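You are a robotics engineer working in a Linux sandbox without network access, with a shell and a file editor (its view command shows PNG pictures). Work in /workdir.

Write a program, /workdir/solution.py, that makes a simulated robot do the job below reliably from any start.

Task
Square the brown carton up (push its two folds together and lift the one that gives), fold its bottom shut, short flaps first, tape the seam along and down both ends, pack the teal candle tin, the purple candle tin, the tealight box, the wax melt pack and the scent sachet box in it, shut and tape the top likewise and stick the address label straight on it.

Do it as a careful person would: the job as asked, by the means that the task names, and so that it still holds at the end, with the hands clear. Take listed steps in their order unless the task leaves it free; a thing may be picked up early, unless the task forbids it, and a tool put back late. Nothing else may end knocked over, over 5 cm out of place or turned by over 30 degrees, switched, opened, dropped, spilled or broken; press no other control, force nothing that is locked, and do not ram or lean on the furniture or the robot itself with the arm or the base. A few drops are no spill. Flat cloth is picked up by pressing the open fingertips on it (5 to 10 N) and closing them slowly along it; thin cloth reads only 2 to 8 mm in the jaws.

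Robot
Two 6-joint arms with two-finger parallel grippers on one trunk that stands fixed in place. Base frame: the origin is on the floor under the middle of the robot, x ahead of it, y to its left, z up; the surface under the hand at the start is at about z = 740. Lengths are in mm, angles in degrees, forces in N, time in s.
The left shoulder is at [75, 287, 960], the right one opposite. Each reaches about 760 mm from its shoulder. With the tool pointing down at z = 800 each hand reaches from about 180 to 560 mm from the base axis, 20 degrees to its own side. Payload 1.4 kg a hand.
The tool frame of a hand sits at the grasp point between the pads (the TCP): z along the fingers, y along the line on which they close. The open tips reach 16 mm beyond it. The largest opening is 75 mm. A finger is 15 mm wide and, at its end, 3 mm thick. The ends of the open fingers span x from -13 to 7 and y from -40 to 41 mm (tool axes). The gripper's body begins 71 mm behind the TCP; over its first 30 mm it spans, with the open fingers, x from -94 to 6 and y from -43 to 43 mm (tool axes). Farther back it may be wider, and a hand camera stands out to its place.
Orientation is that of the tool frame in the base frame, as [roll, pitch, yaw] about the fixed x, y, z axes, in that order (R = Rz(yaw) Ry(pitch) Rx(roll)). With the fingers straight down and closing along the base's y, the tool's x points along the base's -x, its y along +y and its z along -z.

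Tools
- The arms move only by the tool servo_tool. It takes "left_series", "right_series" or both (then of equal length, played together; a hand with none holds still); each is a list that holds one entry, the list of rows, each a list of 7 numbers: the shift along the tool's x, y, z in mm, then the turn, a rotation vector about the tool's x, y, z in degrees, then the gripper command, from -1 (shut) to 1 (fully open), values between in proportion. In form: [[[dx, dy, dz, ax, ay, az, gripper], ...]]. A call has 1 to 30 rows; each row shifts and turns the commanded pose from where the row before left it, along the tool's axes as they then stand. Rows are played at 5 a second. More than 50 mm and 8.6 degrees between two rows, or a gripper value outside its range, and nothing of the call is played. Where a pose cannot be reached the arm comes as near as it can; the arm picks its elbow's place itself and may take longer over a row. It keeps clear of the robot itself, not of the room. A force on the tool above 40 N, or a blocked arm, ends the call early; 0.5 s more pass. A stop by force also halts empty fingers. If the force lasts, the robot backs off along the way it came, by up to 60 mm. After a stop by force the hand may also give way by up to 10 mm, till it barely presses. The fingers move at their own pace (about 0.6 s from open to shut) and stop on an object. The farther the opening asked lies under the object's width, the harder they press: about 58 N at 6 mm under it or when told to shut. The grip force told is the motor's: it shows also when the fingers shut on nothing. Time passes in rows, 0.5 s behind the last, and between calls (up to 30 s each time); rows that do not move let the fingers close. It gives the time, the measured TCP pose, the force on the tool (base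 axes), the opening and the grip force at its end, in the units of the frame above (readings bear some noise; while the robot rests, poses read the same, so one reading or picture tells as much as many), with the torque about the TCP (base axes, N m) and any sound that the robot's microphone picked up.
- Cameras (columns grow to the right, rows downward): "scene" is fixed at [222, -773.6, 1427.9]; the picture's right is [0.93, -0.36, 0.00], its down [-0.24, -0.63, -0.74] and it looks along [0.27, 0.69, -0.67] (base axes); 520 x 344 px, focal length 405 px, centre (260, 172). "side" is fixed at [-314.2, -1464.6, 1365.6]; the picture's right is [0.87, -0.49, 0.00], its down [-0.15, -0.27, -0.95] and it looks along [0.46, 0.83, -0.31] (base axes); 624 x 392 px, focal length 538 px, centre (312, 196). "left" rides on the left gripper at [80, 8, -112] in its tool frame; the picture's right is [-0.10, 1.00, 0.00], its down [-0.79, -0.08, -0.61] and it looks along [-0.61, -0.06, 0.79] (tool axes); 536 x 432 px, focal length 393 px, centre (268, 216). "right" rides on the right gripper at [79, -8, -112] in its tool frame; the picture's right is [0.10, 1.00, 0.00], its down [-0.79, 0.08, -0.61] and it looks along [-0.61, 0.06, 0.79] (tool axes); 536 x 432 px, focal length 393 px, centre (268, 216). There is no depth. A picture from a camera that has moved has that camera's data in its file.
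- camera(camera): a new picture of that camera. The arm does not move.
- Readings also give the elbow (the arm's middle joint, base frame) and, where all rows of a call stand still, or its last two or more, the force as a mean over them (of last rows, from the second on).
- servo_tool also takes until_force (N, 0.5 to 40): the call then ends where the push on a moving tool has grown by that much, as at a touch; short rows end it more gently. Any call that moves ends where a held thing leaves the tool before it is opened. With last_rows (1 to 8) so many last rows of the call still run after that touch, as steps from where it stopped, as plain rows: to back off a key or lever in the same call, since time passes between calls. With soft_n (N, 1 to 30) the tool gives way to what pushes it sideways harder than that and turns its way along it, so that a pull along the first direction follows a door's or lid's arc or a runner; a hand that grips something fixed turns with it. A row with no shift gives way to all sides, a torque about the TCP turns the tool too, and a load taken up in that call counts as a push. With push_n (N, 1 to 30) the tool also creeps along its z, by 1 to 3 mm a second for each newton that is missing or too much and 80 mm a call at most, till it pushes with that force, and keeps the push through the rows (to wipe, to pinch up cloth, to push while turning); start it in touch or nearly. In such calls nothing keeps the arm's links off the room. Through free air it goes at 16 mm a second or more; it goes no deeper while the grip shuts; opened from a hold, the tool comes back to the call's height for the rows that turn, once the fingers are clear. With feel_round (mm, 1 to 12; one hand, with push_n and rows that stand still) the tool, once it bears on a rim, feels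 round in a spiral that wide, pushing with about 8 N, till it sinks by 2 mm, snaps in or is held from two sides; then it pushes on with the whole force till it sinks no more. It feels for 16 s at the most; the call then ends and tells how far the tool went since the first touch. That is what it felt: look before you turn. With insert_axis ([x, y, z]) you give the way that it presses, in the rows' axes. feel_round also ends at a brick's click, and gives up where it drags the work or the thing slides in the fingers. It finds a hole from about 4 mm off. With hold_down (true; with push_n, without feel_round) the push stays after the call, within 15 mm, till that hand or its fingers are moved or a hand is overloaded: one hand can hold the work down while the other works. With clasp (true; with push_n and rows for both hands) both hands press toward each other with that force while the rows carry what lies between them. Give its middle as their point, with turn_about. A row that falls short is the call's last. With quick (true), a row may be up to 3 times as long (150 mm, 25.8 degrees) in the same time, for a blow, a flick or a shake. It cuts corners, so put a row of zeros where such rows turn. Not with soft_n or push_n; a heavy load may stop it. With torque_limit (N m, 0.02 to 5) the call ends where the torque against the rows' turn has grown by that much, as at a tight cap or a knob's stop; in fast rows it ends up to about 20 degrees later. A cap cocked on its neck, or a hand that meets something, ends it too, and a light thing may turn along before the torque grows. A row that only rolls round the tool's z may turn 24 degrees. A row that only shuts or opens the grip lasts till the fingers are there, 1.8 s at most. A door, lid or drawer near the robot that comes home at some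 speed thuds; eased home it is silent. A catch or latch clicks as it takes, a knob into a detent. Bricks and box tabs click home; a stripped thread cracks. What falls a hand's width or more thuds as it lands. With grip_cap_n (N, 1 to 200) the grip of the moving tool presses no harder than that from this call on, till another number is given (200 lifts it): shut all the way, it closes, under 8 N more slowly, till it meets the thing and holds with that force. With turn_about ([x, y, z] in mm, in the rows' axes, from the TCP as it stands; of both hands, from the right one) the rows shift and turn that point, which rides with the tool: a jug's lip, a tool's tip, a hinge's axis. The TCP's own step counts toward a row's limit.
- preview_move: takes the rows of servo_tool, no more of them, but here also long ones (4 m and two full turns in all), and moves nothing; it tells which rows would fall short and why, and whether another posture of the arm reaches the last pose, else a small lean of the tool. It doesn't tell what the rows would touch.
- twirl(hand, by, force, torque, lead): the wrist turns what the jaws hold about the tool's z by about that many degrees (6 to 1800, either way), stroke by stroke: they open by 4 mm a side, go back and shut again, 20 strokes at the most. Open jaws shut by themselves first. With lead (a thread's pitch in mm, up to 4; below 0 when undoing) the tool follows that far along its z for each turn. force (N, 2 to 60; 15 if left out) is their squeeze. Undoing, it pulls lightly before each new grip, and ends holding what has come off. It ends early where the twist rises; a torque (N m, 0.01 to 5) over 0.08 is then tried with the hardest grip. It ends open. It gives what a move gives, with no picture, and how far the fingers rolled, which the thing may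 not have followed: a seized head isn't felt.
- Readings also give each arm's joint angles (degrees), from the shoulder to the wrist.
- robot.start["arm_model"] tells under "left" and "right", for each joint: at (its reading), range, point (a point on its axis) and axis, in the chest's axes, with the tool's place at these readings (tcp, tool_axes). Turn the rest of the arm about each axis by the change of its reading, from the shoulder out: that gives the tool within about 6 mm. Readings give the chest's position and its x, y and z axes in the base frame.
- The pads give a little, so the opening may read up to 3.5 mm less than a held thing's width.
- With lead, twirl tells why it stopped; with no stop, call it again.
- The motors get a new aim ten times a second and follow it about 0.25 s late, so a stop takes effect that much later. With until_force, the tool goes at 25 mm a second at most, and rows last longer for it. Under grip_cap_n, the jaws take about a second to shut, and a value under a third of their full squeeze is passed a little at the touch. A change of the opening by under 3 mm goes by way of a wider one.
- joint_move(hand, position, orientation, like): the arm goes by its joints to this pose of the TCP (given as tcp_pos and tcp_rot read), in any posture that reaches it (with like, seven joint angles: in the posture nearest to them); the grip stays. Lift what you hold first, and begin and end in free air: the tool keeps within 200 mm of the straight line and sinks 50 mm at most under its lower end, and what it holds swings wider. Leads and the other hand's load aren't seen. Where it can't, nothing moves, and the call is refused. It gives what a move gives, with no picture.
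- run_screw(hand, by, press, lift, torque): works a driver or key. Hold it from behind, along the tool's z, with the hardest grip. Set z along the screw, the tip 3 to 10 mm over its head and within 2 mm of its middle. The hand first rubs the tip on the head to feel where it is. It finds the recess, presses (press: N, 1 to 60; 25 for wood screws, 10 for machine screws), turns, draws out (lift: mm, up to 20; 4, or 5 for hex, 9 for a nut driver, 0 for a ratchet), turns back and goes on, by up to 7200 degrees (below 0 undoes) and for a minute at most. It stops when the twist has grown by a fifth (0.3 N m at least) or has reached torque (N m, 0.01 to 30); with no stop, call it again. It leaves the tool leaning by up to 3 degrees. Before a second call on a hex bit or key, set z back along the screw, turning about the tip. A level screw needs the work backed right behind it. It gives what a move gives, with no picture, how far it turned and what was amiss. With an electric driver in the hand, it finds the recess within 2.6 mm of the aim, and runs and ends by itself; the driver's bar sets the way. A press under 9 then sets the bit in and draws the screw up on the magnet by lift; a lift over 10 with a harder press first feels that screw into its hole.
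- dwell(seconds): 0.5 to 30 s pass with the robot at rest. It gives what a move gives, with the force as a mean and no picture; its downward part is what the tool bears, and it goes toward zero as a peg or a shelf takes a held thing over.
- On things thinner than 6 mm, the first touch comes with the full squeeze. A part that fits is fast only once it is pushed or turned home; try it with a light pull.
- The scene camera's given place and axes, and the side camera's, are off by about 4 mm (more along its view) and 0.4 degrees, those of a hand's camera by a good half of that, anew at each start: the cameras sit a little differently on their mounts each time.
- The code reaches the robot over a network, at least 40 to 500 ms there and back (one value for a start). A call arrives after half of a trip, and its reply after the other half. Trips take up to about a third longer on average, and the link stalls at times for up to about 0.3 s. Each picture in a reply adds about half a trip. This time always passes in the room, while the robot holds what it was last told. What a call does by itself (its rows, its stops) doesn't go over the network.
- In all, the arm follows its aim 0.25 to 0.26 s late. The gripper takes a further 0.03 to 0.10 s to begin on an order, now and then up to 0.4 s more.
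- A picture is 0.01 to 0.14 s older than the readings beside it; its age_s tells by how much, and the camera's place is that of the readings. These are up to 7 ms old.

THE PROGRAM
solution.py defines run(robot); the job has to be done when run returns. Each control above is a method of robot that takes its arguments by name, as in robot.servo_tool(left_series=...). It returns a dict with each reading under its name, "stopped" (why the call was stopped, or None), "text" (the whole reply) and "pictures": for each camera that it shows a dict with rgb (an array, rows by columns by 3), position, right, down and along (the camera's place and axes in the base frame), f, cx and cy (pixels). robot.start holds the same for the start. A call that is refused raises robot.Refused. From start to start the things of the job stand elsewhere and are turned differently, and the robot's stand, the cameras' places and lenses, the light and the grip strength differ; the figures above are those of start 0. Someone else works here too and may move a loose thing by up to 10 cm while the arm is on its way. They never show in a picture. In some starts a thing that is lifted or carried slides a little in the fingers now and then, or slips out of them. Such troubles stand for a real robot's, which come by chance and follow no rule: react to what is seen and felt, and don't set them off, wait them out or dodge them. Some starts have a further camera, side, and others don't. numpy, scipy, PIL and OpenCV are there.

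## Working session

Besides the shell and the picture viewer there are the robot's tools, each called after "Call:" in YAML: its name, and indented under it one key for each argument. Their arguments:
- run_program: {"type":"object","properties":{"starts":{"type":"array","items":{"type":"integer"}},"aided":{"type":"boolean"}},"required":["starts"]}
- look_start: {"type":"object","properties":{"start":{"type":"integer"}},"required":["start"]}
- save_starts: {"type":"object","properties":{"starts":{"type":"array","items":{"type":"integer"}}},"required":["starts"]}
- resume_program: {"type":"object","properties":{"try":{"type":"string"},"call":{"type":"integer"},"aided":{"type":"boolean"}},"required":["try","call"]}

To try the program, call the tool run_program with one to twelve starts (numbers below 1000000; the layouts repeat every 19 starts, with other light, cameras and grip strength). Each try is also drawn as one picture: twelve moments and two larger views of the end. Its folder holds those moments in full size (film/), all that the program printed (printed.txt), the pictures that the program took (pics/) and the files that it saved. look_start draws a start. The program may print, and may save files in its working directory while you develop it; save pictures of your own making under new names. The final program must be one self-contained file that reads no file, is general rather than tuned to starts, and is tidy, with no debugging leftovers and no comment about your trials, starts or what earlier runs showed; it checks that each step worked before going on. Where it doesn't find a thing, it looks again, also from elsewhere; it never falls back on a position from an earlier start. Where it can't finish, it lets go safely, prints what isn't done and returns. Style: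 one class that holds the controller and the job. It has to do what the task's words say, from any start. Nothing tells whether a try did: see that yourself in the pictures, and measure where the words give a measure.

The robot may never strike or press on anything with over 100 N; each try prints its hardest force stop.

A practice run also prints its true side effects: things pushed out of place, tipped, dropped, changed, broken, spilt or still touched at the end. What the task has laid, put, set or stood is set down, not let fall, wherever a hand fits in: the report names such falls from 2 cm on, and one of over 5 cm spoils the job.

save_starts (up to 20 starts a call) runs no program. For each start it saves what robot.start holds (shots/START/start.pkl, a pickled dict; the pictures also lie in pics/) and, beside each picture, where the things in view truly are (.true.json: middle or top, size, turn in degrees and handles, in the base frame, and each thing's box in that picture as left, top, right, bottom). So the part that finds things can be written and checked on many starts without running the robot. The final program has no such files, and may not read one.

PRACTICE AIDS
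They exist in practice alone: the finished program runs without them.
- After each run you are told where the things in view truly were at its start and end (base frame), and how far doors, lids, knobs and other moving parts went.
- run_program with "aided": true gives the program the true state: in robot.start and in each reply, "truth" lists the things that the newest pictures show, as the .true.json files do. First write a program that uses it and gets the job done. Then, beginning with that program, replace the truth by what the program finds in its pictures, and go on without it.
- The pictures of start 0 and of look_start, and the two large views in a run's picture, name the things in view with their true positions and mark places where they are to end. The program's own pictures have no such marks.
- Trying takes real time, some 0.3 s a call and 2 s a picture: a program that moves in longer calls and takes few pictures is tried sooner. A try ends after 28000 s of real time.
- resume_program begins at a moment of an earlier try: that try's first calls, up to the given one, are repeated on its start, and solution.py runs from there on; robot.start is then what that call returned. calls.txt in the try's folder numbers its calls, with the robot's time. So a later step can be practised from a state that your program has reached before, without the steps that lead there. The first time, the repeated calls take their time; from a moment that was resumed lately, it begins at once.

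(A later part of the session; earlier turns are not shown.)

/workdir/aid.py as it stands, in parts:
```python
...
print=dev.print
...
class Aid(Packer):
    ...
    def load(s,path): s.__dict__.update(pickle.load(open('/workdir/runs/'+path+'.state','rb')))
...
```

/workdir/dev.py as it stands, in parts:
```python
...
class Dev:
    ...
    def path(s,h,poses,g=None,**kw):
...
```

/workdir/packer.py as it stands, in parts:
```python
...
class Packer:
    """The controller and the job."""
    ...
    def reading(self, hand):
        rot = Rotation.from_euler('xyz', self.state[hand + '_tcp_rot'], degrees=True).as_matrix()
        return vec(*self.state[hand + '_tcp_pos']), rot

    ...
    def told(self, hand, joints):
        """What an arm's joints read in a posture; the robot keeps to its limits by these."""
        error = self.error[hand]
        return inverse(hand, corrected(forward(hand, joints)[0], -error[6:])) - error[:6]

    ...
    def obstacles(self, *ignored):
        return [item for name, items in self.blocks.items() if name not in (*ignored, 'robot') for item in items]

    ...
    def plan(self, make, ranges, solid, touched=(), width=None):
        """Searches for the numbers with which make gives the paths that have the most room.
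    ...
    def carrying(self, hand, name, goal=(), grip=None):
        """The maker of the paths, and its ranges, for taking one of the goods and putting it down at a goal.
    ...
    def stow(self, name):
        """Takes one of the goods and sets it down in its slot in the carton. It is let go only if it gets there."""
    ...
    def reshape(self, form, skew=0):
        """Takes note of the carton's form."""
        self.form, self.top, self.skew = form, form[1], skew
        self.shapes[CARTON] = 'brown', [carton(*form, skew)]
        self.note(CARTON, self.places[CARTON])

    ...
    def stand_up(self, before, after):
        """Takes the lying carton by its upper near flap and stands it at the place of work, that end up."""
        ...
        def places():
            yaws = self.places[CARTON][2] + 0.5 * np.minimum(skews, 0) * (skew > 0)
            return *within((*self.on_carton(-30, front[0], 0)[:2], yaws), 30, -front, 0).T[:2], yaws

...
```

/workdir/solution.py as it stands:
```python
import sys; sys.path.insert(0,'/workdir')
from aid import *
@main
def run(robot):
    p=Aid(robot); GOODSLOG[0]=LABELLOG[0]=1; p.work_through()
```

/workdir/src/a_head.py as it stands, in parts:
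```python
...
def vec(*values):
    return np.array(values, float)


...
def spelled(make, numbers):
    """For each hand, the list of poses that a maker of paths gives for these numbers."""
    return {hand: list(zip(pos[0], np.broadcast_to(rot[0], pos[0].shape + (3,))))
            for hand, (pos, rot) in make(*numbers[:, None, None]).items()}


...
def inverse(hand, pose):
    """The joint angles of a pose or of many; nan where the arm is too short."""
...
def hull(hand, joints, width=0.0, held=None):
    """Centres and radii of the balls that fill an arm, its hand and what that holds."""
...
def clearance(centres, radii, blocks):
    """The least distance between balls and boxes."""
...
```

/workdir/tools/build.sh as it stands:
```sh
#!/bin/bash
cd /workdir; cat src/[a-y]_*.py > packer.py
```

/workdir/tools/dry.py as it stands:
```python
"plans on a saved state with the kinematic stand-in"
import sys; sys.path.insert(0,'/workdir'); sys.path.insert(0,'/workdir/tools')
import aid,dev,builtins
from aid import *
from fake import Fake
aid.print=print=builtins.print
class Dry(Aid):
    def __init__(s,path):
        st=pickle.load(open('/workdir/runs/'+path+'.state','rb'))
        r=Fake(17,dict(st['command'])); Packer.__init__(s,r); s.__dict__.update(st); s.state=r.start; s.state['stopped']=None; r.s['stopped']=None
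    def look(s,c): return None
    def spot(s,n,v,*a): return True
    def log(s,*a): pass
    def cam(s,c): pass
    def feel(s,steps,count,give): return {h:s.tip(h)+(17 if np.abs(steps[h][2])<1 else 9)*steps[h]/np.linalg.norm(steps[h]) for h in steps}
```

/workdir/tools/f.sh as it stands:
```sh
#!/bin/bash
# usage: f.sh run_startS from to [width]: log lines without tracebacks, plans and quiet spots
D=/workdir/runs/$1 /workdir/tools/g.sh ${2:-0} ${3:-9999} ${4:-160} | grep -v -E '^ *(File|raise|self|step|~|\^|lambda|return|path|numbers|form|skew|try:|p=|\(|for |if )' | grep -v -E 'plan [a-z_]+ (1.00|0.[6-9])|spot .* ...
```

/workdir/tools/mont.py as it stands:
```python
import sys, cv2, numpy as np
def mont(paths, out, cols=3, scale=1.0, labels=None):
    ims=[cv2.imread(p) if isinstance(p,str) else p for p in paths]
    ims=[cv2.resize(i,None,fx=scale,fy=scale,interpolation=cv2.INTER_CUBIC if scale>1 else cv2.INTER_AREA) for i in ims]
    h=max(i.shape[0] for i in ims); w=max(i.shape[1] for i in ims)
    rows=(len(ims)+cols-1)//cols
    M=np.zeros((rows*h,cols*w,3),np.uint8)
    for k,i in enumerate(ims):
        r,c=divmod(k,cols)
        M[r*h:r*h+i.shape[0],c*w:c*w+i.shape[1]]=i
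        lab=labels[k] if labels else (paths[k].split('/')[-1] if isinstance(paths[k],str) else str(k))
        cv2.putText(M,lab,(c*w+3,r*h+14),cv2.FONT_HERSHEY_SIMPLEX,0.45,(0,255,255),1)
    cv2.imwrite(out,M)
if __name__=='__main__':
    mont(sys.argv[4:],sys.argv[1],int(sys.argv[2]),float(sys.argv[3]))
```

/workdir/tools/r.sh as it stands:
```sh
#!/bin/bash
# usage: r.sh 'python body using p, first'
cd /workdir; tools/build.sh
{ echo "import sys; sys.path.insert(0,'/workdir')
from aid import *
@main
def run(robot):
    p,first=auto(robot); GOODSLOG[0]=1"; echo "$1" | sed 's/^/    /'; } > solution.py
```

```bash
cd /workdir; cat > view/t13.py <<'E'
import sys; sys.path.insert(0,'/workdir/tools')
from dry import *
np.set_printoptions(precision=0,suppress=True)
def detail(p,h):
    q=inverse(h,p.reading(h)); c,r=p.hull(h,q)
    D=np.array([[clearance(c[k:k+1],r[k:k+1],[b]) for k in range(len(r))] for b in p.blocks['robot']]); 
    for b in range(len(D)):
        k=D[b].argmin(); print('  block',b,'ball',k-len(r),round(float(D[b,k])),c[k],end=';')
    print(' q',q,'real',p0.state[h+'_joint angles'])
for st in ('108_start72/stand_up@217','108_start72/stand_up@250'):
    p0=type('P',(),{})(); p0.__dict__.update(pickle.load(open('/workdir/runs/'+st+'.state','rb')))
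    p=Dry(st); print(p0.state['left_tcp_pos'],p0.state['left_tcp_rot'],p0.state['right_tcp_pos']); detail(p,'left')
p=Dry('108_start83/stow@562'); 
make,rng=p.carrying('right',TEALIGHTS,(),GRIPS[TEALIGHTS])
for pl in (p.places[TEALIGHTS],vec(404,68,-33)):
    p.places[TEALIGHTS]=pl
    x,m=Packer.plan(p,make,rng,p.obstacles('table',TEALIGHTS),p.blocks['table'],66); P=spelled(make,x)['right']
    print(x,m,[p.told('right',inverse('right',a)).round() for a in P])
print(pickle.load(open('/workdir/runs/108_start83/stow@562.state','rb'))['state']['right_joint angles'],inverse('right',p.reading('right')))
E
python3 view/t13.py; grep -h -E "at its end|robot's body" runs/103_start16/log.txt runs/103_start7/log.txt runs/108_start67/log.txt runs/108_start78/log.txt | cut -c1-130; sed -n '/^def inverse/,/^def /p' src/a_head.py | head -40
```

```text
[86.9, 561.5, 975.5] [179.3, -2.6, -100.4] [91.9, -567.5, 984.4]
  block 0 ball -49 153 [126. 557. 959.];  block 1 ball -1 273 [  65.  343. 1090.];  block 2 ball -1 88 [  65.  343. 1090.];  block 3 ball -1 563 [  65.  343. 1090.]; q [-83.  10.  96.  77.  90.  -3.] real [-83.1, 9.9, 0.0, 95.3, 77.3, 90.8, -3.4]
[80.0, 550.4, 972.7] [179.3, -2.9, -99.2] [95.0, -567.7, 988.2]
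  block 0 ball -49 149 [122. 551. 961.];  block 1 ball -1 269 [  64.  340. 1090.];  block 2 ball -1 88 [  64.  340. 1090.];  block 3 ball -1 559 [  64.  340. 1090.]; q [-84.   9.  97.  77.  90.  -4.] real [-84.3, 7.7, 0.0, 98.6, 76.6, 90.9, -3.4]
[ -9. -15.  56.] 0.8854706217829139 [array([ 55.,  58.,  51.,  69., 101., -88.]), array([ 54.,  63.,  57.,  57., 101., -89.])]
[ -9. -15.  57.] 0.8740136457443007 [array([ 55.,  59.,  50.,  69., 101., -89.]), array([ 54.,  64.,  57.,  57., 101., -90.])]
[-79.5, 9.2, 0.0, 88.5, 80.3, 94.2, 3.0] [-80.   9.  91.  78.  92.   3.]
  !! 280 left  row 5 (row 5: joint 4 at its end (1 is at the shoulder); short by 16.0 mm and 0.0 degrees) 
  !! 705 left  row 6 (row 6: joint 4 at its end (1 is at the shoulder); short by 15.0 mm and 0.0 degrees) 
  !! 852 left  row 6 (row 6: joint 4 at its end (1 is at the shoulder); short by 14.0 mm and 0.0 degrees) 
  !! 1016 left  row 6 (row 6: joint 4 at its end (1 is at the shoulder); short by 14.0 mm and 0.0 degrees) 
  !! 383 right row 23 (row 23: the arm would meet the robot's body; short by 12.0 mm and 1.0 degrees) 
  !! 636 right row 8 (row 8: joint 4 at its end (1 is at the shoulder); short by 11.0 mm and 0.0 degrees) 
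  !! 282 left  row 1 (row 1: the arm would meet the robot's body; short by 5.0 mm and 1.0 degrees) 
  !! 897 left  row 5 (row 5: joint 4 at its end (1 is at the shoulder); short by 14.0 mm and 0.0 degrees) 
  !! 898 right row 5 (row 5: joint 4 at its end (1 is at the shoulder); short by 6.0 mm and 0.0 degrees) 
def inverse(hand, pose):
    """The joint angles of a pose or of many; nan where the arm is too short."""
    pos, rot = pose
    side = SIDE[hand]
    knuckle = pos - 166.3 * rot[..., 2] - 44 * rot[..., 0] - vec(60, 300 * side, 960)
    swing = heading(knuckle)
    rest = rz(-swing) @ rot @ FLANGE.T
    yaw = np.degrees(np.arcsin(np.clip(rest[..., 1, 0], -1, 1)))
    pitch = wrap(np.degrees(np.arctan2(-rest[..., 2, 0], rest[..., 0, 0])) - 90) + 90
    rest = np.swapaxes(ry(pitch) @ rz(yaw), -1, -2) @ rest
    roll = np.degrees(np.arctan2(rest[..., 2, 1], rest[..., 1, 1]))
    out = np.hypot(knuckle[..., 0], knuckle[..., 1]) - 20 - 74 * cos(pitch)
    rise = knuckle[..., 2] + 74 * sin(pitch)
    forearm = np.hypot(245, 60)
    with np.errstate(invalid='ignore'):
        bend = np.arccos((out ** 2 + rise ** 2 - 264 ** 2 - forearm ** 2) / (2 * 264 * forearm))
    lift = np.degrees(np.arctan2(out, rise) - np.arctan2(forearm * np.sin(bend), 264 + forearm * np.cos(bend)))
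    elbow = np.degrees(bend + np.arctan2(60, 245))
    return np.stack([-side * swing, lift, elbow, pitch - lift - elbow + 90, 90 + side * yaw, -side * roll], -1)


def slack(joints):
```

```bash
cd /workdir; cat > view/t13.py <<'E'
import sys; sys.path.insert(0,'/workdir/tools')
from dry import *
np.set_printoptions(precision=0,suppress=True)
class Stop(Exception): pass
def detail(p,h,pose):
    q=p.told(h,inverse(h,pose)); c,r=p.hull(h,q,OPEN)
    D=np.array([[clearance(c[k:k+1],r[k:k+1],[b]) for k in range(len(r))] for b in p.blocks['robot']]); 
    for b in (0,1,3):
        k=D[b].argmin(); print('  block',b,'ball',k-len(r),round(float(D[b,k])),c[k],end=';')
    print(' q',q)
for st,pl,skew,nums in (('108_start72/stand_up@128',(411.1,-230.7,-63.2),8.6,(-36,58,22)),('108_start72/stand_up@190',(413.8,-229,-64.9),1.6,None),('107_start40/stand_up@235',(419.2,-229.3,-60.6),7.6,(-34,58,47)),('107_start41/stand_up@',(409.3,-237.5,-72.5),-2.9,(-18,56,37))):
    import glob
    p=Dry(sorted(glob.glob('/workdir/runs/'+st+'*state'))[0][14:-6]); p.places[CARTON]=vec(*pl); p.reshape(TUBE,skew); print(st)
    def plan(make,ranges,*a):
        x,m=Packer.plan(p,make,ranges,*a); print(x,m)
        for pose in spelled(make,x if nums is None else vec(*nums))['left'][:3]: detail(p,'left',pose)
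        raise Stop
    p.plan=plan
    try: p.stand_up(TUBE,UPENDED)
    except Stop: pass
E
python3 view/t13.py; sed -n '209,217p' runs/108_start72/calls.txt | tr '\n' ';'; grep -E "^(210|21[1-7]) " runs/108_start72/log.txt | cut -c1-150; ls runs/108_start72/*15[0-9]_*.jpg
```

```text
108_start72/stand_up@128
[-36.  58.  22.] 0.572168477376302
  block 0 ball -29 13 [ 171. -306.  880.];  block 1 ball -2 50 [  85.   61. 1106.];  block 3 ball -15 13 [ 136. -226.  932.]; q [ 84.  56.  83. -31. 141. -64.]
  block 0 ball -15 33 [ 184. -227.  918.];  block 1 ball -2 71 [ 108.   56. 1093.];  block 3 ball -9 38 [ 165. -230.  981.]; q [ 79.  60.  80. -33. 136. -65.]
  block 0 ball -15 47 [ 184. -227.  933.];  block 1 ball -2 71 [ 107.   61. 1101.];  block 3 ball -14 39 [ 158. -211.  939.]; q [ 79.  58.  80. -31. 136. -65.]
108_start72/stand_up@190
[-19.  58.  10.] 0.8509071350097657
  block 0 ball -29 17 [ 176. -308.  881.];  block 1 ball -2 54 [  89.   62. 1106.];  block 3 ball -14 17 [ 119. -211.  939.]; q [ 83.  56.  83. -32. 139. -65.]
  block 0 ball -15 35 [ 186. -217.  920.];  block 1 ball -2 73 [ 110.   61. 1100.];  block 3 ball -9 45 [ 168. -219.  983.]; q [ 78.  58.  84. -36. 134. -66.]
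  block 0 ball -15 49 [ 186. -217.  935.];  block 1 ball -2 74 [ 108.   66. 1108.];  block 3 ball -14 48 [ 161. -201.  941.]; q [ 78.  56.  84. -34. 134. -66.]
107_start40/stand_up@235
[-34.  58.  47.] 0.6569681803385417
  block 0 ball -31 14 [ 175. -280.  880.];  block 1 ball -2 47 [  80.   69. 1117.];  block 3 ball -15 14 [ 126. -217.  938.]; q [ 85.  54.  87. -32. 142. -62.]
  block 0 ball -15 40 [ 185. -237.  925.];  block 1 ball -2 71 [ 109.   54. 1088.];  block 3 ball -14 35 [ 161. -222.  931.]; q [ 79.  61.  76. -31. 136. -64.]
  block 0 ball -15 54 [ 185. -237.  940.];  block 1 ball -2 71 [ 108.   58. 1096.];  block 3 ball -14 35 [ 161. -221.  946.]; q [ 79.  59.  76. -29. 136. -64.]
107_start41/stand_up@
[-15.  57.  37.] 1.0
  block 0 ball -33 19 [ 181. -219.  884.];  block 1 ball -3 55 [  83.   61. 1112.];  block 3 ball -28 23 [ 136. -238.  917.]; q [ 85.  44. 105. -47. 134. -66.]
  block 0 ball -29 36 [ 197. -277.  887.];  block 1 ball -2 73 [ 104.   78. 1125.];  block 3 ball -9 65 [ 156. -185.  997.]; q [ 79.  51.  96. -45. 129. -67.]
  block 0 ball -29 46 [ 197. -277.  902.];  block 1 ball -2 74 [ 103.   85. 1133.];  block 3 ball -15 65 [ 174. -190.  949.]; q [ 79.  49.  96. -43. 129. -67.]
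209 380.6 s camera;210 386.0 s servo_tool;211 396.8 s servo_tool;212 400.3 s servo_tool;213 401.1 s servo_tool;214 401.9 s servo_tool;215 402.8 s servo_tool;216 410.4 s servo_tool;217 413.6 s servo_tool;210 inspect (253, 153, 90) [ 413.8 -229.   -64.9    1.6] [0.9 0.9 0.9 0.9 0.9 0.9] C(409 -226 742)y-65t0 kbf=6
210 plan stand_up 0.85 [-18.  58.  10.] 0.7s
210 plan stand_up 0.85 [-19.  58.   9.] 0.8s
214 trouble Traceback (most recent call last):
217 plan stand_up 0.85 [-19.  58.   9.] 0.7s
217 plan stand_up 0.85 [-18.  58.  10.] 0.7s
217 plan stand_up 0.85 [-19.  58.   9.] 0.7s
runs/108_start72/v152_scene.jpg
```

```bash
cd /workdir; grep -E "^(141|149|152|156|164) " runs/108_start72/log.txt | cut -c1-200; sed -n '150,160p' runs/108_start72/calls.txt | tr '\n' ';'; python3 tools/mont.py view/a.png 2 1 runs/108_start72/v152_scene.jpg runs/108_start72/s14[5-9]_*.jpg runs/108_start72/s16[0-3]_scene.jpg
```

```text
141 shoved 0.6 L(366 -134 763)(-4 5 1) R(461 -326 763)(-1 -2 -0) C(407 -228 746)y-64t3 lw=84 rw=84
149 inspect (253, 153, 90) [ 411.1 -230.7  -63.2    8.6] [0.6 1.  0.7 1.  0.6 1. ] C(406 -227 742)y-64t0
149 plan stand_up 0.57 [-36.  58.  22.] 0.7s
149 plan stand_up 0.57 [-36.  58.  22.] 0.7s
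152 spot carton (400 -243 -68) moved (-11 -12 -5) 0.79 0.93 err (-4 5 -4)
156 pinched 0.0 L(320 -270 880)(-0 0 1) C(400 -181 742)y-71t0 kbf=7 kw=123 lw=57 rw=57
164 inspect (253, 153, 90) [ 384.8 -176.7  -86.4   34.9] [0.2 0.1 0.5 0.5 0.3 0.9 0.3 0.3 0.6 0.6 0.9 0.9 0.3 0.3] C(377 -168 742)y-86t0 kbf=7 kw=123 rw=57
164 plan opening 1.00 [-1. -1. -1.  8.] 1.0s
150 251.8 s servo_tool;151 255.0 s servo_tool;152 255.0 s camera;153 255.9 s servo_tool;154 257.3 s servo_tool;155 258.4 s servo_tool;156 260.1 s servo_tool;157 261.3 s servo_tool;158 262.6 s servo_tool;159 270.0 s servo_tool;160 274.9 s servo_tool;
```

View /workdir/view/a.png

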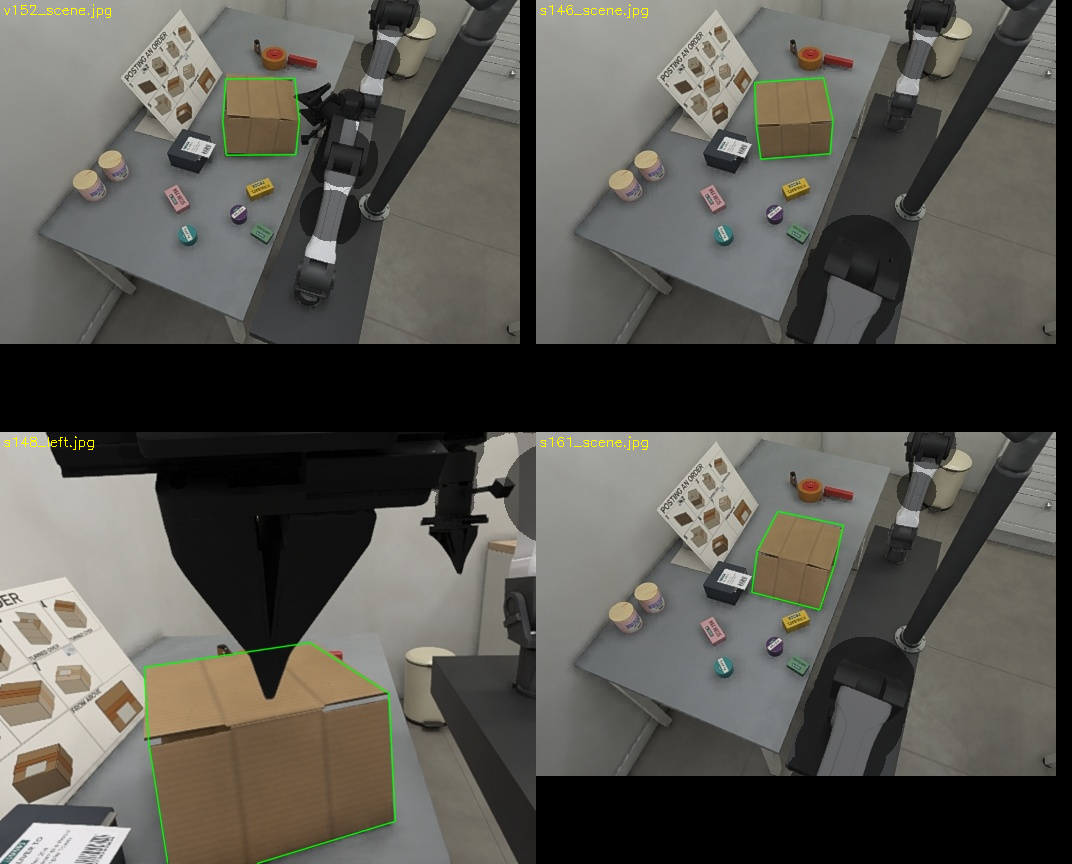

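```bash
cd /workdir; tools/r.sh 'class Done(BaseException): pass
play=Aid.play
def loud(s,paths,*a,**k):
    r=play(s,paths,*a,**k)
    if s.calls>149:
        print(s.calls,r,"goal",f0(tip_of(paths["left"][-1])) if "left" in paths else "","tip",f0(s.tip("left")),"sag",f0(s.sag["left"]),"cmd-read",f0(s.command["left"][0]-s.reading("left")[0]))
        if r: print(s.state["text"][:900])
        if s.calls>156: raise Done
    return r
Aid.play=loud
try: p.stand_up(TUBE,UPENDED)
except Done: pass'; echo ok
```

```text
ok
```

Call:
resume_program:
  try: "108_start72"
  call: 128
  aided: true

```text
start 72: the program ran to its end; ended at 260 s after 29 calls; force stops 0; side effects: none; picture: runs/109_start72/film.png
truly, at the start (base frame, mm): candle tin middle [445.0, 243.0, 759.0], turned 143.0 degrees; brown carton inside top [311.0, -197.0, 818.0], turned -61.0 degrees; candle tin middle [330.0, 120.0, 759.0], turned 65.0 degrees; tealight box middle [304.0, 9.0, 758.0], turned 46.0 degrees; wax melt pack middle [543.0, 140.0, 752.0], turned 146.0 degrees; scent sachet box middle [240.0, 149.0, 751.0], turned 168.0 degrees; address label middle [548.0, -41.0, 815.0], turned -88.0 degrees; brown carton left bottom flap middle [262.0, -190.0, 748.0], turned to 0.0 degrees (shut 90.0, open 0.0); brown carton front bottom flap middle [273.0, -219.0, 742.0], turned to 0.0 degrees (shut 90.0, open 0.0); brown carton left wall middle [336.0, -149.0, 748.0], turned to 2.0 degrees (shut 90.0, open 0.0); brown carton back bottom flap middle [346.0, -349.0, 751.0], turned to 0.0 degrees (shut 90.0, open 0.0); brown carton back wall middle [423.0, -306.0, 751.0], turned to 178.0 degrees (shut 90.0, open 0.0); brown carton left top flap middle [410.0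, -108.0, 748.0], turned to 0.0 degrees (shut 90.0, open 0.0); brown carton front top flap middle [428.0, -132.0, 742.0], turned to 0.0 degrees (shut 90.0, open 0.0); brown carton right bottom flap middle [364.0, -374.0, 744.0], turned to -0.0 degrees (shut 90.0, open 0.0); brown carton right wall middle [438.0, -333.0, 744.0], turned to 2.0 degrees (shut 90.0, open 0.0)
truly, at the end (base frame, mm): brown carton middle [406.0, -228.0, 742.0], turned -64.0 degrees; candle tin middle [445.0, 243.0, 759.0], turned 143.0 degrees; brown carton inside top [366.0, -247.0, 818.0], turned -64.0 degrees; candle tin middle [330.0, 120.0, 759.0], turned 65.0 degrees; tealight box middle [304.0, 9.0, 758.0], turned 46.0 degrees; wax melt pack middle [543.0, 140.0, 752.0], turned 146.0 degrees; scent sachet box middle [240.0, 149.0, 751.0], turned 168.0 degrees; address label middle [548.0, -41.0, 815.0], turned -88.0 degrees; brown carton back bottom flap middle [335.0, -284.0, 893.0], turned to 1.4 degrees (shut 90.0, open 0.0); brown carton back wall middle [415.0, -246.0, 894.0], turned to 97.7 degrees (shut 90.0, open 0.0); brown carton left bottom flap middle [288.0, -177.0, 818.0], turned to 0.0 degrees (shut 90.0, open 0.0); brown carton right bottom flap middle [380.0, -370.0, 818.0], turned to 0.0 degrees (shut 90.0, open 0.0); brown carton front bottom flap middle [326.0, -266.0, 742.0], turned to 1.1 degrees (shut 90.0, open 0.0); brown carton left wall middle [364.0, -140.0, 818.0], turned to 82.3 degrees (shut 90.0, open 0.0); brown carton right wall middle [457.0, -333.0, 818.0], turned to 82.3 degrees (shut 90.0, open 0.0); brown carton back top flap middle [495.0, -207.0, 895.0], turned to -1.2 degrees (shut 90.0, open 0.0)
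truly, parts that move: brown carton left bottom flap turns from 90 (shut) to 0 (open) degrees: 0 at the start, 0 to 0 on the way, 0 at the end; brown carton front bottom flap turns from 90 (shut) to 0 (open) degrees: 0 at the start, 0 to 1.1 on the way, 1.1 at the end; brown carton left wall turns from 90 (shut) to 0 (open) degrees: 2 at the start, 2 to 135 on the way, 82.3 at the end; brown carton back bottom flap turns from 90 (shut) to 0 (open) degrees: 0 at the start, 0 to 1.4 on the way, 1.4 at the end; brown carton back wall turns from 90 (shut) to 0 (open) degrees: 178 at the start, 45 to 178 on the way, 97.7 at the end; brown carton left top flap turns from 90 (shut) to 0 (open) degrees: 0 at the start, 0 to 6.8 on the way, 1.2 at the end; brown carton front top flap turns from 90 (shut) to 0 (open) degrees: 0 at the start, 0 to 0.1 on the way, 0.1 at the end; brown carton right bottom flap turns from 90 (shut) to 0 (open) degrees: -0 at the start, -0 to -0 on the way, 0 at the end
```

```bash
cd /workdir; cat runs/109_start72/log.txt | cut -c1-700 | tail -22; grep -h -m1 "out of reach" -r runs/09*/printed.txt runs/0[0-4]*/printed.txt 2>/dev/null | head -3 | cut -c1-500; grep -n "out of reach" aid.py dev.py | head
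```

```text
from 108_start72/stand_up@128
129 plan stand_up -0.09 [-31.  55.  38.] 0.8s
    why left slack 13@8 q[ 56.  42.  54.  27.  89. -24.]; solid 97 tealight box ball -10 moment 1; touched 19 0 ball -41 moment 5; gap 109@6
132 spot carton (380 -237 -96) moved (-2 4 0) 0.98 1.00 err ?
132 plan shove 1.00 [34. -6. 14. 33. -6. 18.] 0.3s
135 spot carton (383 -241 -96) moved (2 -3 -0) 1.00 0.47 err (7 -7 -0)
140 met (-3.4 3.0) L(394 -131 754)(-2 5 1) R(372 -350 755)(0 -3 -1) kw=95 lw=85 rw=85
142 shoved 1.2 L(367 -134 764)(-0 3 0) R(460 -328 764)(1 -3 1) kw=96 lw=84 rw=84
143 released L(348 -90 815)(1 -3 -1) R(479 -368 819)(3 -0 -0) kw=97 lw=83 rw=83
146 spot carton (413 -239 -65) moved (0 -9 0) 1.00 1.00 err ?
150 None goal (90 570 964) tip (91 570 964) sag (2 -1 2) cmd-read (1 -0 2)
150 inspect (253, 153, 90) [ 410.6 -231.6  -63.7    8.6] [0.6 0.9 0.7 0.9 0.6 0.9] C(406 -228 742)y-64t0
150 plan stand_up 0.57 [-36.  58.  19.] 0.7s
150 plan stand_up 0.57 [-37.  58.  19.] 0.6s
152 None goal (282 -273 901) tip (286 -272 901) sag (1 -0 2) cmd-read (-3 -2 2)
153 spot carton (410 -232 -65) moved (-1 -0 -1) 1.00 1.00 err (-1 5 -0)
154 None goal (281 -271 901) tip (280 -271 899) sag (-3 -2 2) cmd-read (-2 -2 5)
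155 None goal (281 -271 901) tip (280 -272 902) sag (-2 -2 5) cmd-read (-2 -1 4)
156 None goal (327 -271 888) tip (325 -273 893) sag (-2 -2 5) cmd-read (-0 0 -1)
157 None goal (327 -271 903) tip (324 -272 906) sag (-2 -2 5) cmd-read (0 -0 2)
right hand out of reach, approached as far as the arm can: row 5 (row 5: joint 4 at its end (1 is at the shoulder); short by 7.0 mm and 2.0 degrees)
go [ 470. -590.  880.] t=5.3 right p=[ 446.  -581.   886.6] ypr=[-26.4   3.4  -0.4] F=[-2.5  0.9  0.6] w=75.1 stop=None [('right hand out of reach, approached as far as the arm can', 'row 3 (row 3: joint 4 at its end (1 is at the shoulder); short by 28.0 mm and 3.0 degrees)')]
aid.py:36:                        if 'out of reach' in kk: print('  !!',s.calls,kk[:5],v[:90],near(r) if 'other arm' in v else '')
dev.py:68:        if s.r['stopped'] or any('out of reach' in k for k in s.r): s.cmd[h]=None
dev.py:87:            if 'out of reach' in k: print('  !!',k[:5],v); s.cmd[k.split()[0]]=None
```

```bash
cd /workdir; ls runs | tail -20; wc -l src/*.py; cat tools/e.sh; cat tools/final.py
```

```text
106_start59
107_start22
107_start25
107_start31
107_start40
107_start41
107_start59
108_start67
108_start70
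108_start71
108_start72
108_start73
108_start74
108_start75
108_start76
108_start78
108_start79
108_start82
108_start83
109_start72
   325 src/a_head.py
   291 src/a_sight.py
   326 src/b_motion.py
   226 src/c_survey.py
   265 src/d_goods.py
   428 src/e_square.py
   390 src/f_carton.py
   122 src/g_label.py
   149 src/h_job.py
  2522 total
#!/bin/bash
# usage: e.sh run_startS from to [width]: events only
/workdir/tools/f.sh $1 $2 $3 400 | grep -v -E 'Traceback|During|^ *[a-z(]+[a-z_]*[=.(]|^ C\(|^[0-9]+ roll |^ *try:|^ *lambda| (down|peak|released|roller|met|let go|landed) ' | grep -v -E 'spot [a-z ]+ \(.*moved \(-?[0-9] -?[0-9] -?[0-3]\) (0.[7-9]|1)' | sed -E 's/ (kw|lbf|rbf|lw|rw)=(8[4-9]|9[0-9]|178)//g; s/ [fk]bf=90//g; s/the force on the tool passed its limit at/force/; s/\(the readings are.*//; s/ wall ser.*//' | cut -c1-${4:-130}
"strips the development lines off packer.py and writes final.py"
import ast,re
src=open('/workdir/packer.py').read(); lines=src.split('\n'); drop=set()
for n in ast.walk(ast.parse(src)):
    if isinstance(n,ast.Expr) and isinstance(n.value,ast.Call) and ast.unparse(n.value.func) in('self.log','self.save','self.cam','cv2.imwrite'): drop|=set(range(n.lineno-1,n.end_lineno))
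out='\n'.join(l for k,l in enumerate(lines) if k not in drop and 'if k < first' not in l).replace('work_through(self, first=0)','work_through(self)')
out=out.rstrip()+'\n\n\ndef run(robot):\n    Packer(robot).work_through()\n'
assert '__import__' not in out; compile(out,'f','exec'); open('/workdir/final.py','w').write(out); print(len(out.split('\n')),'lines; over 120:',sum(len(l)>120 for l in out.split('\n')))
```

```bash
cd /workdir; wc -l runs/108_start78/log.txt; grep -n "STEP\|trouble" runs/108_start78/log.txt | head -40; tail -5 runs/108_start78/calls.txt
```

```text
444 runs/108_start78/log.txt
77:323 trouble Traceback (most recent call last):
176:600 trouble Traceback (most recent call last):
214:688 trouble Traceback (most recent call last):
282:826 trouble Traceback (most recent call last):
307:896 trouble Traceback (most recent call last):
346:961 trouble Traceback (most recent call last):
426:1130 trouble Traceback (most recent call last):
1129 2244.7 s servo_tool
1130 2244.9 s camera
1131 2249.4 s servo_tool
1132 2249.6 s camera
1133 2250.7 s servo_tool
```

```bash
cd /workdir; tools/e.sh 108_start78 0 700 170 | head -120
```

```text
33 edge 404.1396669115644 0.051 0.002 C(323 -225 742)y-90t0
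33 layout 204.0 [ 310. -296. -98.] [ 412.5 -230. -64.8] [ 425. -220. -66.4] [ 305.8 -268.6 -92.3] [475.9 16.2 -1.2] [ 373.1 -628.9 23.6] C(323 -225 742)y-90t0
##### survey call 33 t 71.5
33 plan carrying -1.32 [ 42. -20. -55. -10.] 0.2s
 why left slack 1@1 q[ 32. 78. 33. 51. 52. -62.]; solid -20 label ball -10 moment 1; touched 34 table ball -10 moment 1; gap 438@1
35 spot tealight box (497 -99 77) moved (-10 3 -3) 1.00 0.83 err (-0 11 -2)
39 took tealight box 42.3 
47 put tealight box [ 0.9 0.1 -3. ]
59 took teal candle tin 52.8 C(323 -225 742)y-90t0
69 put teal candle tin [ 0.1 -0.3 -2.9] C(323 -225 742)y-90t0
75 spot carton (333 -298 -89) moved (27 -30 3) 0.97 0.63 err (12 5 1)
97 dragged 2 True C(316 -222 742)y-94t0
102 spot carton (323 -296 -93) moved (13 0 5) 0.97 0.62 err (14 4 1)
119 dragged 2 True C(317 -223 742)y-96t0
124 spot carton (321 -297 -95) moved (11 -1 3) 0.95 0.62 err (14 4 1)
124 plan opening 0.44 [-4. 15. 12. 16.] 2.5s
127 spot carton (319 -296 -97) moved (-2 1 -2) 0.69 0.53 err (12 5 -1)
151 opened None 5.3 C(312 -211 742)y-92t0
156 spot carton (321 -285 -91) moved (0 12 4) 0.97 0.62 err (14 5 1)
171 dragged 2 True C(320 -222 742)y-100t0
176 plan opening 0.44 [-3. 24. 2. 22.] 2.5s
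209 prised -8 -31 C(313 -203 742)y-92t0 kw=138 lw=42 rw=42
209 opened True 4.3 C(313 -203 742)y-92t0 kw=138 lw=42 rw=42
 STOP 218 stopped in row 9 (right hand): force 42 N 
218 over C(315 -188 742)y-92t0 kw=128 lw=52 rw=52
221 squared C(315 -188 742)y-92t0 kw=136 lw=44 rw=44
228 inspect (253, 153, 90) [ 326.9 -197.7 -92.3 42.6] [0.2 0.4 0.8 0.3 0.8 0.8 0.2 0.3] kw=136 rw=44
##### square call 228 t 393.5
228 plan opening 0.55 [-3. 9. 9. 22.] 2.5s
247 over kw=45 ltf=5 lw=135 rw=135
250 squared
256 inspect (253, 153, 90) [ 331.4 -175. -89.5 2.9] [0.2 0.2 0.4 0.8 0.8 0.1 0.4 0.8 0.2 0.2]
256 plan stand_up -1.23 [-22. 58. 35.] 0.7s
 why left slack 13@10 q[45. 47. 54. 22. 72. -8.]; solid 91 teal candle tin ball -10 moment 1; touched 18 0 ball -41 moment 5; gap 160@5
266 shoved 2.1 kw=112 lw=68 rw=68
274 inspect (253, 153, 90) [ 414.2 -228.8 -60.8 17.1] [0.2 0.9 0.3 0.3] C(399 -227 742)y-63t0 kw=110 rw=70
278 inspect (253, 153, 90) [ 413.5 -228.7 -60.7 17.3] [0.2 0.9 0.1 0.3] C(399 -227 742)y-63t0 kw=110 rw=70
278 plan stand_up 0.25 [-45. 58. 53.] 0.7s
 why left slack 8@10 q[46. 52. 47. 25. 73. -7.]; solid 96 table ball -35 moment 1; touched 18 0 ball -41 moment 4; gap 75@0
278 plan stand_up 0.25 [-45. 58. 53.] 0.7s
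 why left slack 8@10 q[46. 52. 47. 25. 73. -7.]; solid 96 table ball -35 moment 1; touched 18 0 ball -41 moment 4; gap 75@0
 !! 282 left row 1 (row 1: the arm would meet the robot's body; short by 5.0 mm and 1.0 degrees) 
285 pinched 2.7 C(385 -216 744)y-65t3 kbf=-12 kw=119 lw=61 rw=61
288 up C(329 -272 874)y-65t89 kw=106 lw=74 rw=74
297 inspect (153, 177, 0) [ 418.9 -260.8 -64. 15.2] [0.5 0.9 0.2 0.3 0.1 0.1] C(328 -272 866)y-65t90 rw=74
304 pinched 2.6 C(327 -268 867)y-65t90 kw=105 lw=75 rbf=-5 rw=75
305 bent C(323 -332 881)y-79t81 ftf=9 kw=45 lw=135 rw=135
307 back C(336 -293 866)y-67t89 rbf=-5
317 inspect (153, 177, 0) [ 453. -293.9 -63. -14.8] [0.1 0.1 0. 0.1 0. 0. ] C(465 -151 866)y-109t90
320 inspect (153, 177, 0) [ 539.1 -261.5 -58.4 -40.4] [0.1 0.1 0.1 0.1 0. 0. ] C(465 -151 866)y-109t90
323 inspect (253, 153, 90) [ 428.7 -262.8 -65.5 2.1] [0. 0.1 0.1 0.1 0. 0. ] C(465 -151 866)y-109t90
358 spot carton (561 -182 -99) moved (148 78 -34) 0.43 1.28 err ?
384 spot carton (560 -194 -106) moved (-1 -12 -6) 0.88 1.00 err ?
390 pinched 2.7 C(490 -151 866)y-108t90 fbf=4 kw=102 lw=78 rw=78
391 bent C(457 -203 869)y-126t74 fbf=4 kw=45 lw=135 rbf=-10 rw=135
393 back C(482 -169 867)y-105t89 fbf=4 rbf=-4
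403 inspect (153, 177, 0) [ 571.6 -185.9 -103.4 -0.6] [0.9 0.9 0.9 0.9 0.2 0.1 0.1 0.1] C(484 -170 866)y-105t90
413 shoved 1.5 C(338 -280 871)y-66t91 kw=77 lw=103 rw=103
421 inspect (153, 177, 0) [ 413.2 -233.4 -64.5 -9.5] [0.4 0.9 0.4 0.9 0.2 0.3 0. 0.1] C(335 -275 866)y-66t90 fbf=4
428 pinched 2.6 C(333 -283 868)y-63t90 fbf=4 rbf=-4
429 bent C(332 -261 873)y-67t91 fbf=4
431 back C(332 -264 872)y-65t91 fbf=4 rbf=-3
440 inspect (153, 177, 0) [ 414. -232.1 -63.7 -1.1] [0.5 0.9 0.5 0.9 0.2 0.3 0.1 0.2] C(331 -264 866)y-65t90 fbf=4
##### upend call 440 t 994.0
440 plan folding 0.23 [ 2. -64. 40. 0. 29. 35. -6. 33. 5.] 4.2s
 why left slack 4@10 q[55. 58. 39. 59. 87. -8.]; solid 120 label ball -50 moment 10; touched 2 1 ball -41 moment 10; gap 37@8
 why right slack 33@0 q[-13. 12. 84. 55. 70. -35.]; solid 121 tealight box ball -49 moment 10; touched 3 5 ball -15 moment 10; gap 37@8
450 held [[13.7], [25.1]] miss [ 76. 105.] C(334 -265 867)y-62t90 fbf=4
463 held [[1.5, 2.1, 3.2, 3.8, 4.4, 5.0, 5.8, 6.3], [6.9, 9.2, 10.4, 11.2, 12.5, 14.1, 14.8, 15.5]] miss [4. 3.] C(334 -263 866)y-66t90 fbf=-34 kbf=-18
464 plan folding 0.28 [ 8. -62. 35. 0. 30. 33. -6. 24. 7.] 3.9s
 why left slack 4@9 q[57. 57. 40. 57. 88. -5.]; solid 126 label ball -50 moment 10; touched 3 1 ball -42 moment 10; gap 29@7
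 why right slack 29@0 q[-14. 13. 82. 59. 70. -36.]; solid 125 tealight box ball -49 moment 10; touched 4 5 ball -15 moment 10; gap 29@7
467 spot carton (412 -233 -66) moved (4 -2 -4) 0.97 0.50 err (7 -3 0)
490 held [[4.5, 3.5, 3.6, 2.5, 4.6, 4.1, 5.7, 12.7], [4.8, 10.5, 4.7, 6.9, 4.6, 8.5, 5.3, 9.1]] miss [9. 4.] C(368 -269 862)y-55t88 fbf=-43 ftf=-22 lbf=154 rbf=150
495 spot carton (435 -228 -64) moved (23 6 2) 0.65 0.82 err (5 -0 -8)
498 spot carton (434 -229 -64) moved (-1 -1 0) 0.62 0.80 err (4 -1 -8)
510 held [[8.1, 7.5, 6.5, 1.9, 2.1, 2.8, 3.4, 2.5]] miss [1. 2.] C(401 -252 862)y-57t89 fbf=5 kbf=55
##### far call 512 t 1134.7
515 spot carton (438 -232 -56) moved (3 -5 8) 0.71 0.85 err (1 -8 1)
530 held [[8.0, 8.6, 8.9, 11.1, 10.8, 10.8, 11.9, 12.0]] miss [4. 3.] C(371 -278 866)y-55t90 kbf=5 ktf=9
##### shut call 532 t 1171.3
536 spot tape gun (352 -639 14) moved (-22 -10 -9) 0.84 0.53 err (-5 -13 4)
544 gun 23.0 C(370 -279 866)y-54t90 fbf=53 ftf=-8
 STOP 552 stopped in row 1 (right hand): force 40 N 
554 spot tape gun (405 -590 34) moved (5 10 -0) 0.95 0.55 err (-6 -10 -0)
557 spot carton (434 -241 -52) moved (-1 -14 12) 0.70 1.00 err ?
575 shoved 3.7 C(342 -261 868)y-65t91 ftf=-8
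579 spot carton (413 -233 -63) moved (0 -3 2) 0.68 1.00 err ?
582 spot carton (412 -233 -63) moved (-0 -0 -0) 0.68 0.95 err (1 -7 3)
589 seam -10.0 4.9 0.081 0.021 C(369 -243 862)y-65t89 fbf=43 ftf=-22 kbf=5
591 spot tape gun (394 -603 34) moved (-12 -13 0) 0.99 0.62 err (-17 -23 -0)
595 gun 22.0 C(369 -243 862)y-65t89 fbf=43 kbf=5
616 spot tape gun (425 -578 37) moved (31 25 3) 0.54 1.38 err (13 6 1)
618 spot tape gun (406 -593 37) moved (-18 -15 0) 1.00 0.47 err (-6 -9 1)
625 gun 21.9 C(362 -243 866)y-65t90 fbf=42 ftf=-10
636 spot carton (431 -222 -66) moved (27 16 -8) 0.63 1.00 err ?
645 spot carton (435 -213 -65) moved (4 8 0) 0.66 1.73 err ?
654 shoved 5.9 C(343 -259 866)y-63t90 fbf=42
658 spot carton (412 -234 -63) moved (-0 -4 1) 0.67 1.00 err ?
661 spot carton (412 -235 -63) moved (-0 -1 0) 0.67 0.92 err (-1 -8 -1)
668 seam 2.0 3.2 0.044 0.023 C(367 -243 862)y-66t88 fbf=51 ftf=-22 kbf=5
670 spot tape gun (393 -611 36) moved (-13 -12 0) 0.99 0.62 err (-18 -24 -0)
674 gun 22.3 C(367 -243 862)y-66t88 fbf=50 kbf=5
 STOP 688 stopped in row 4 (left hand): the held thing left the tool; the commanded pose is now the measured one
```

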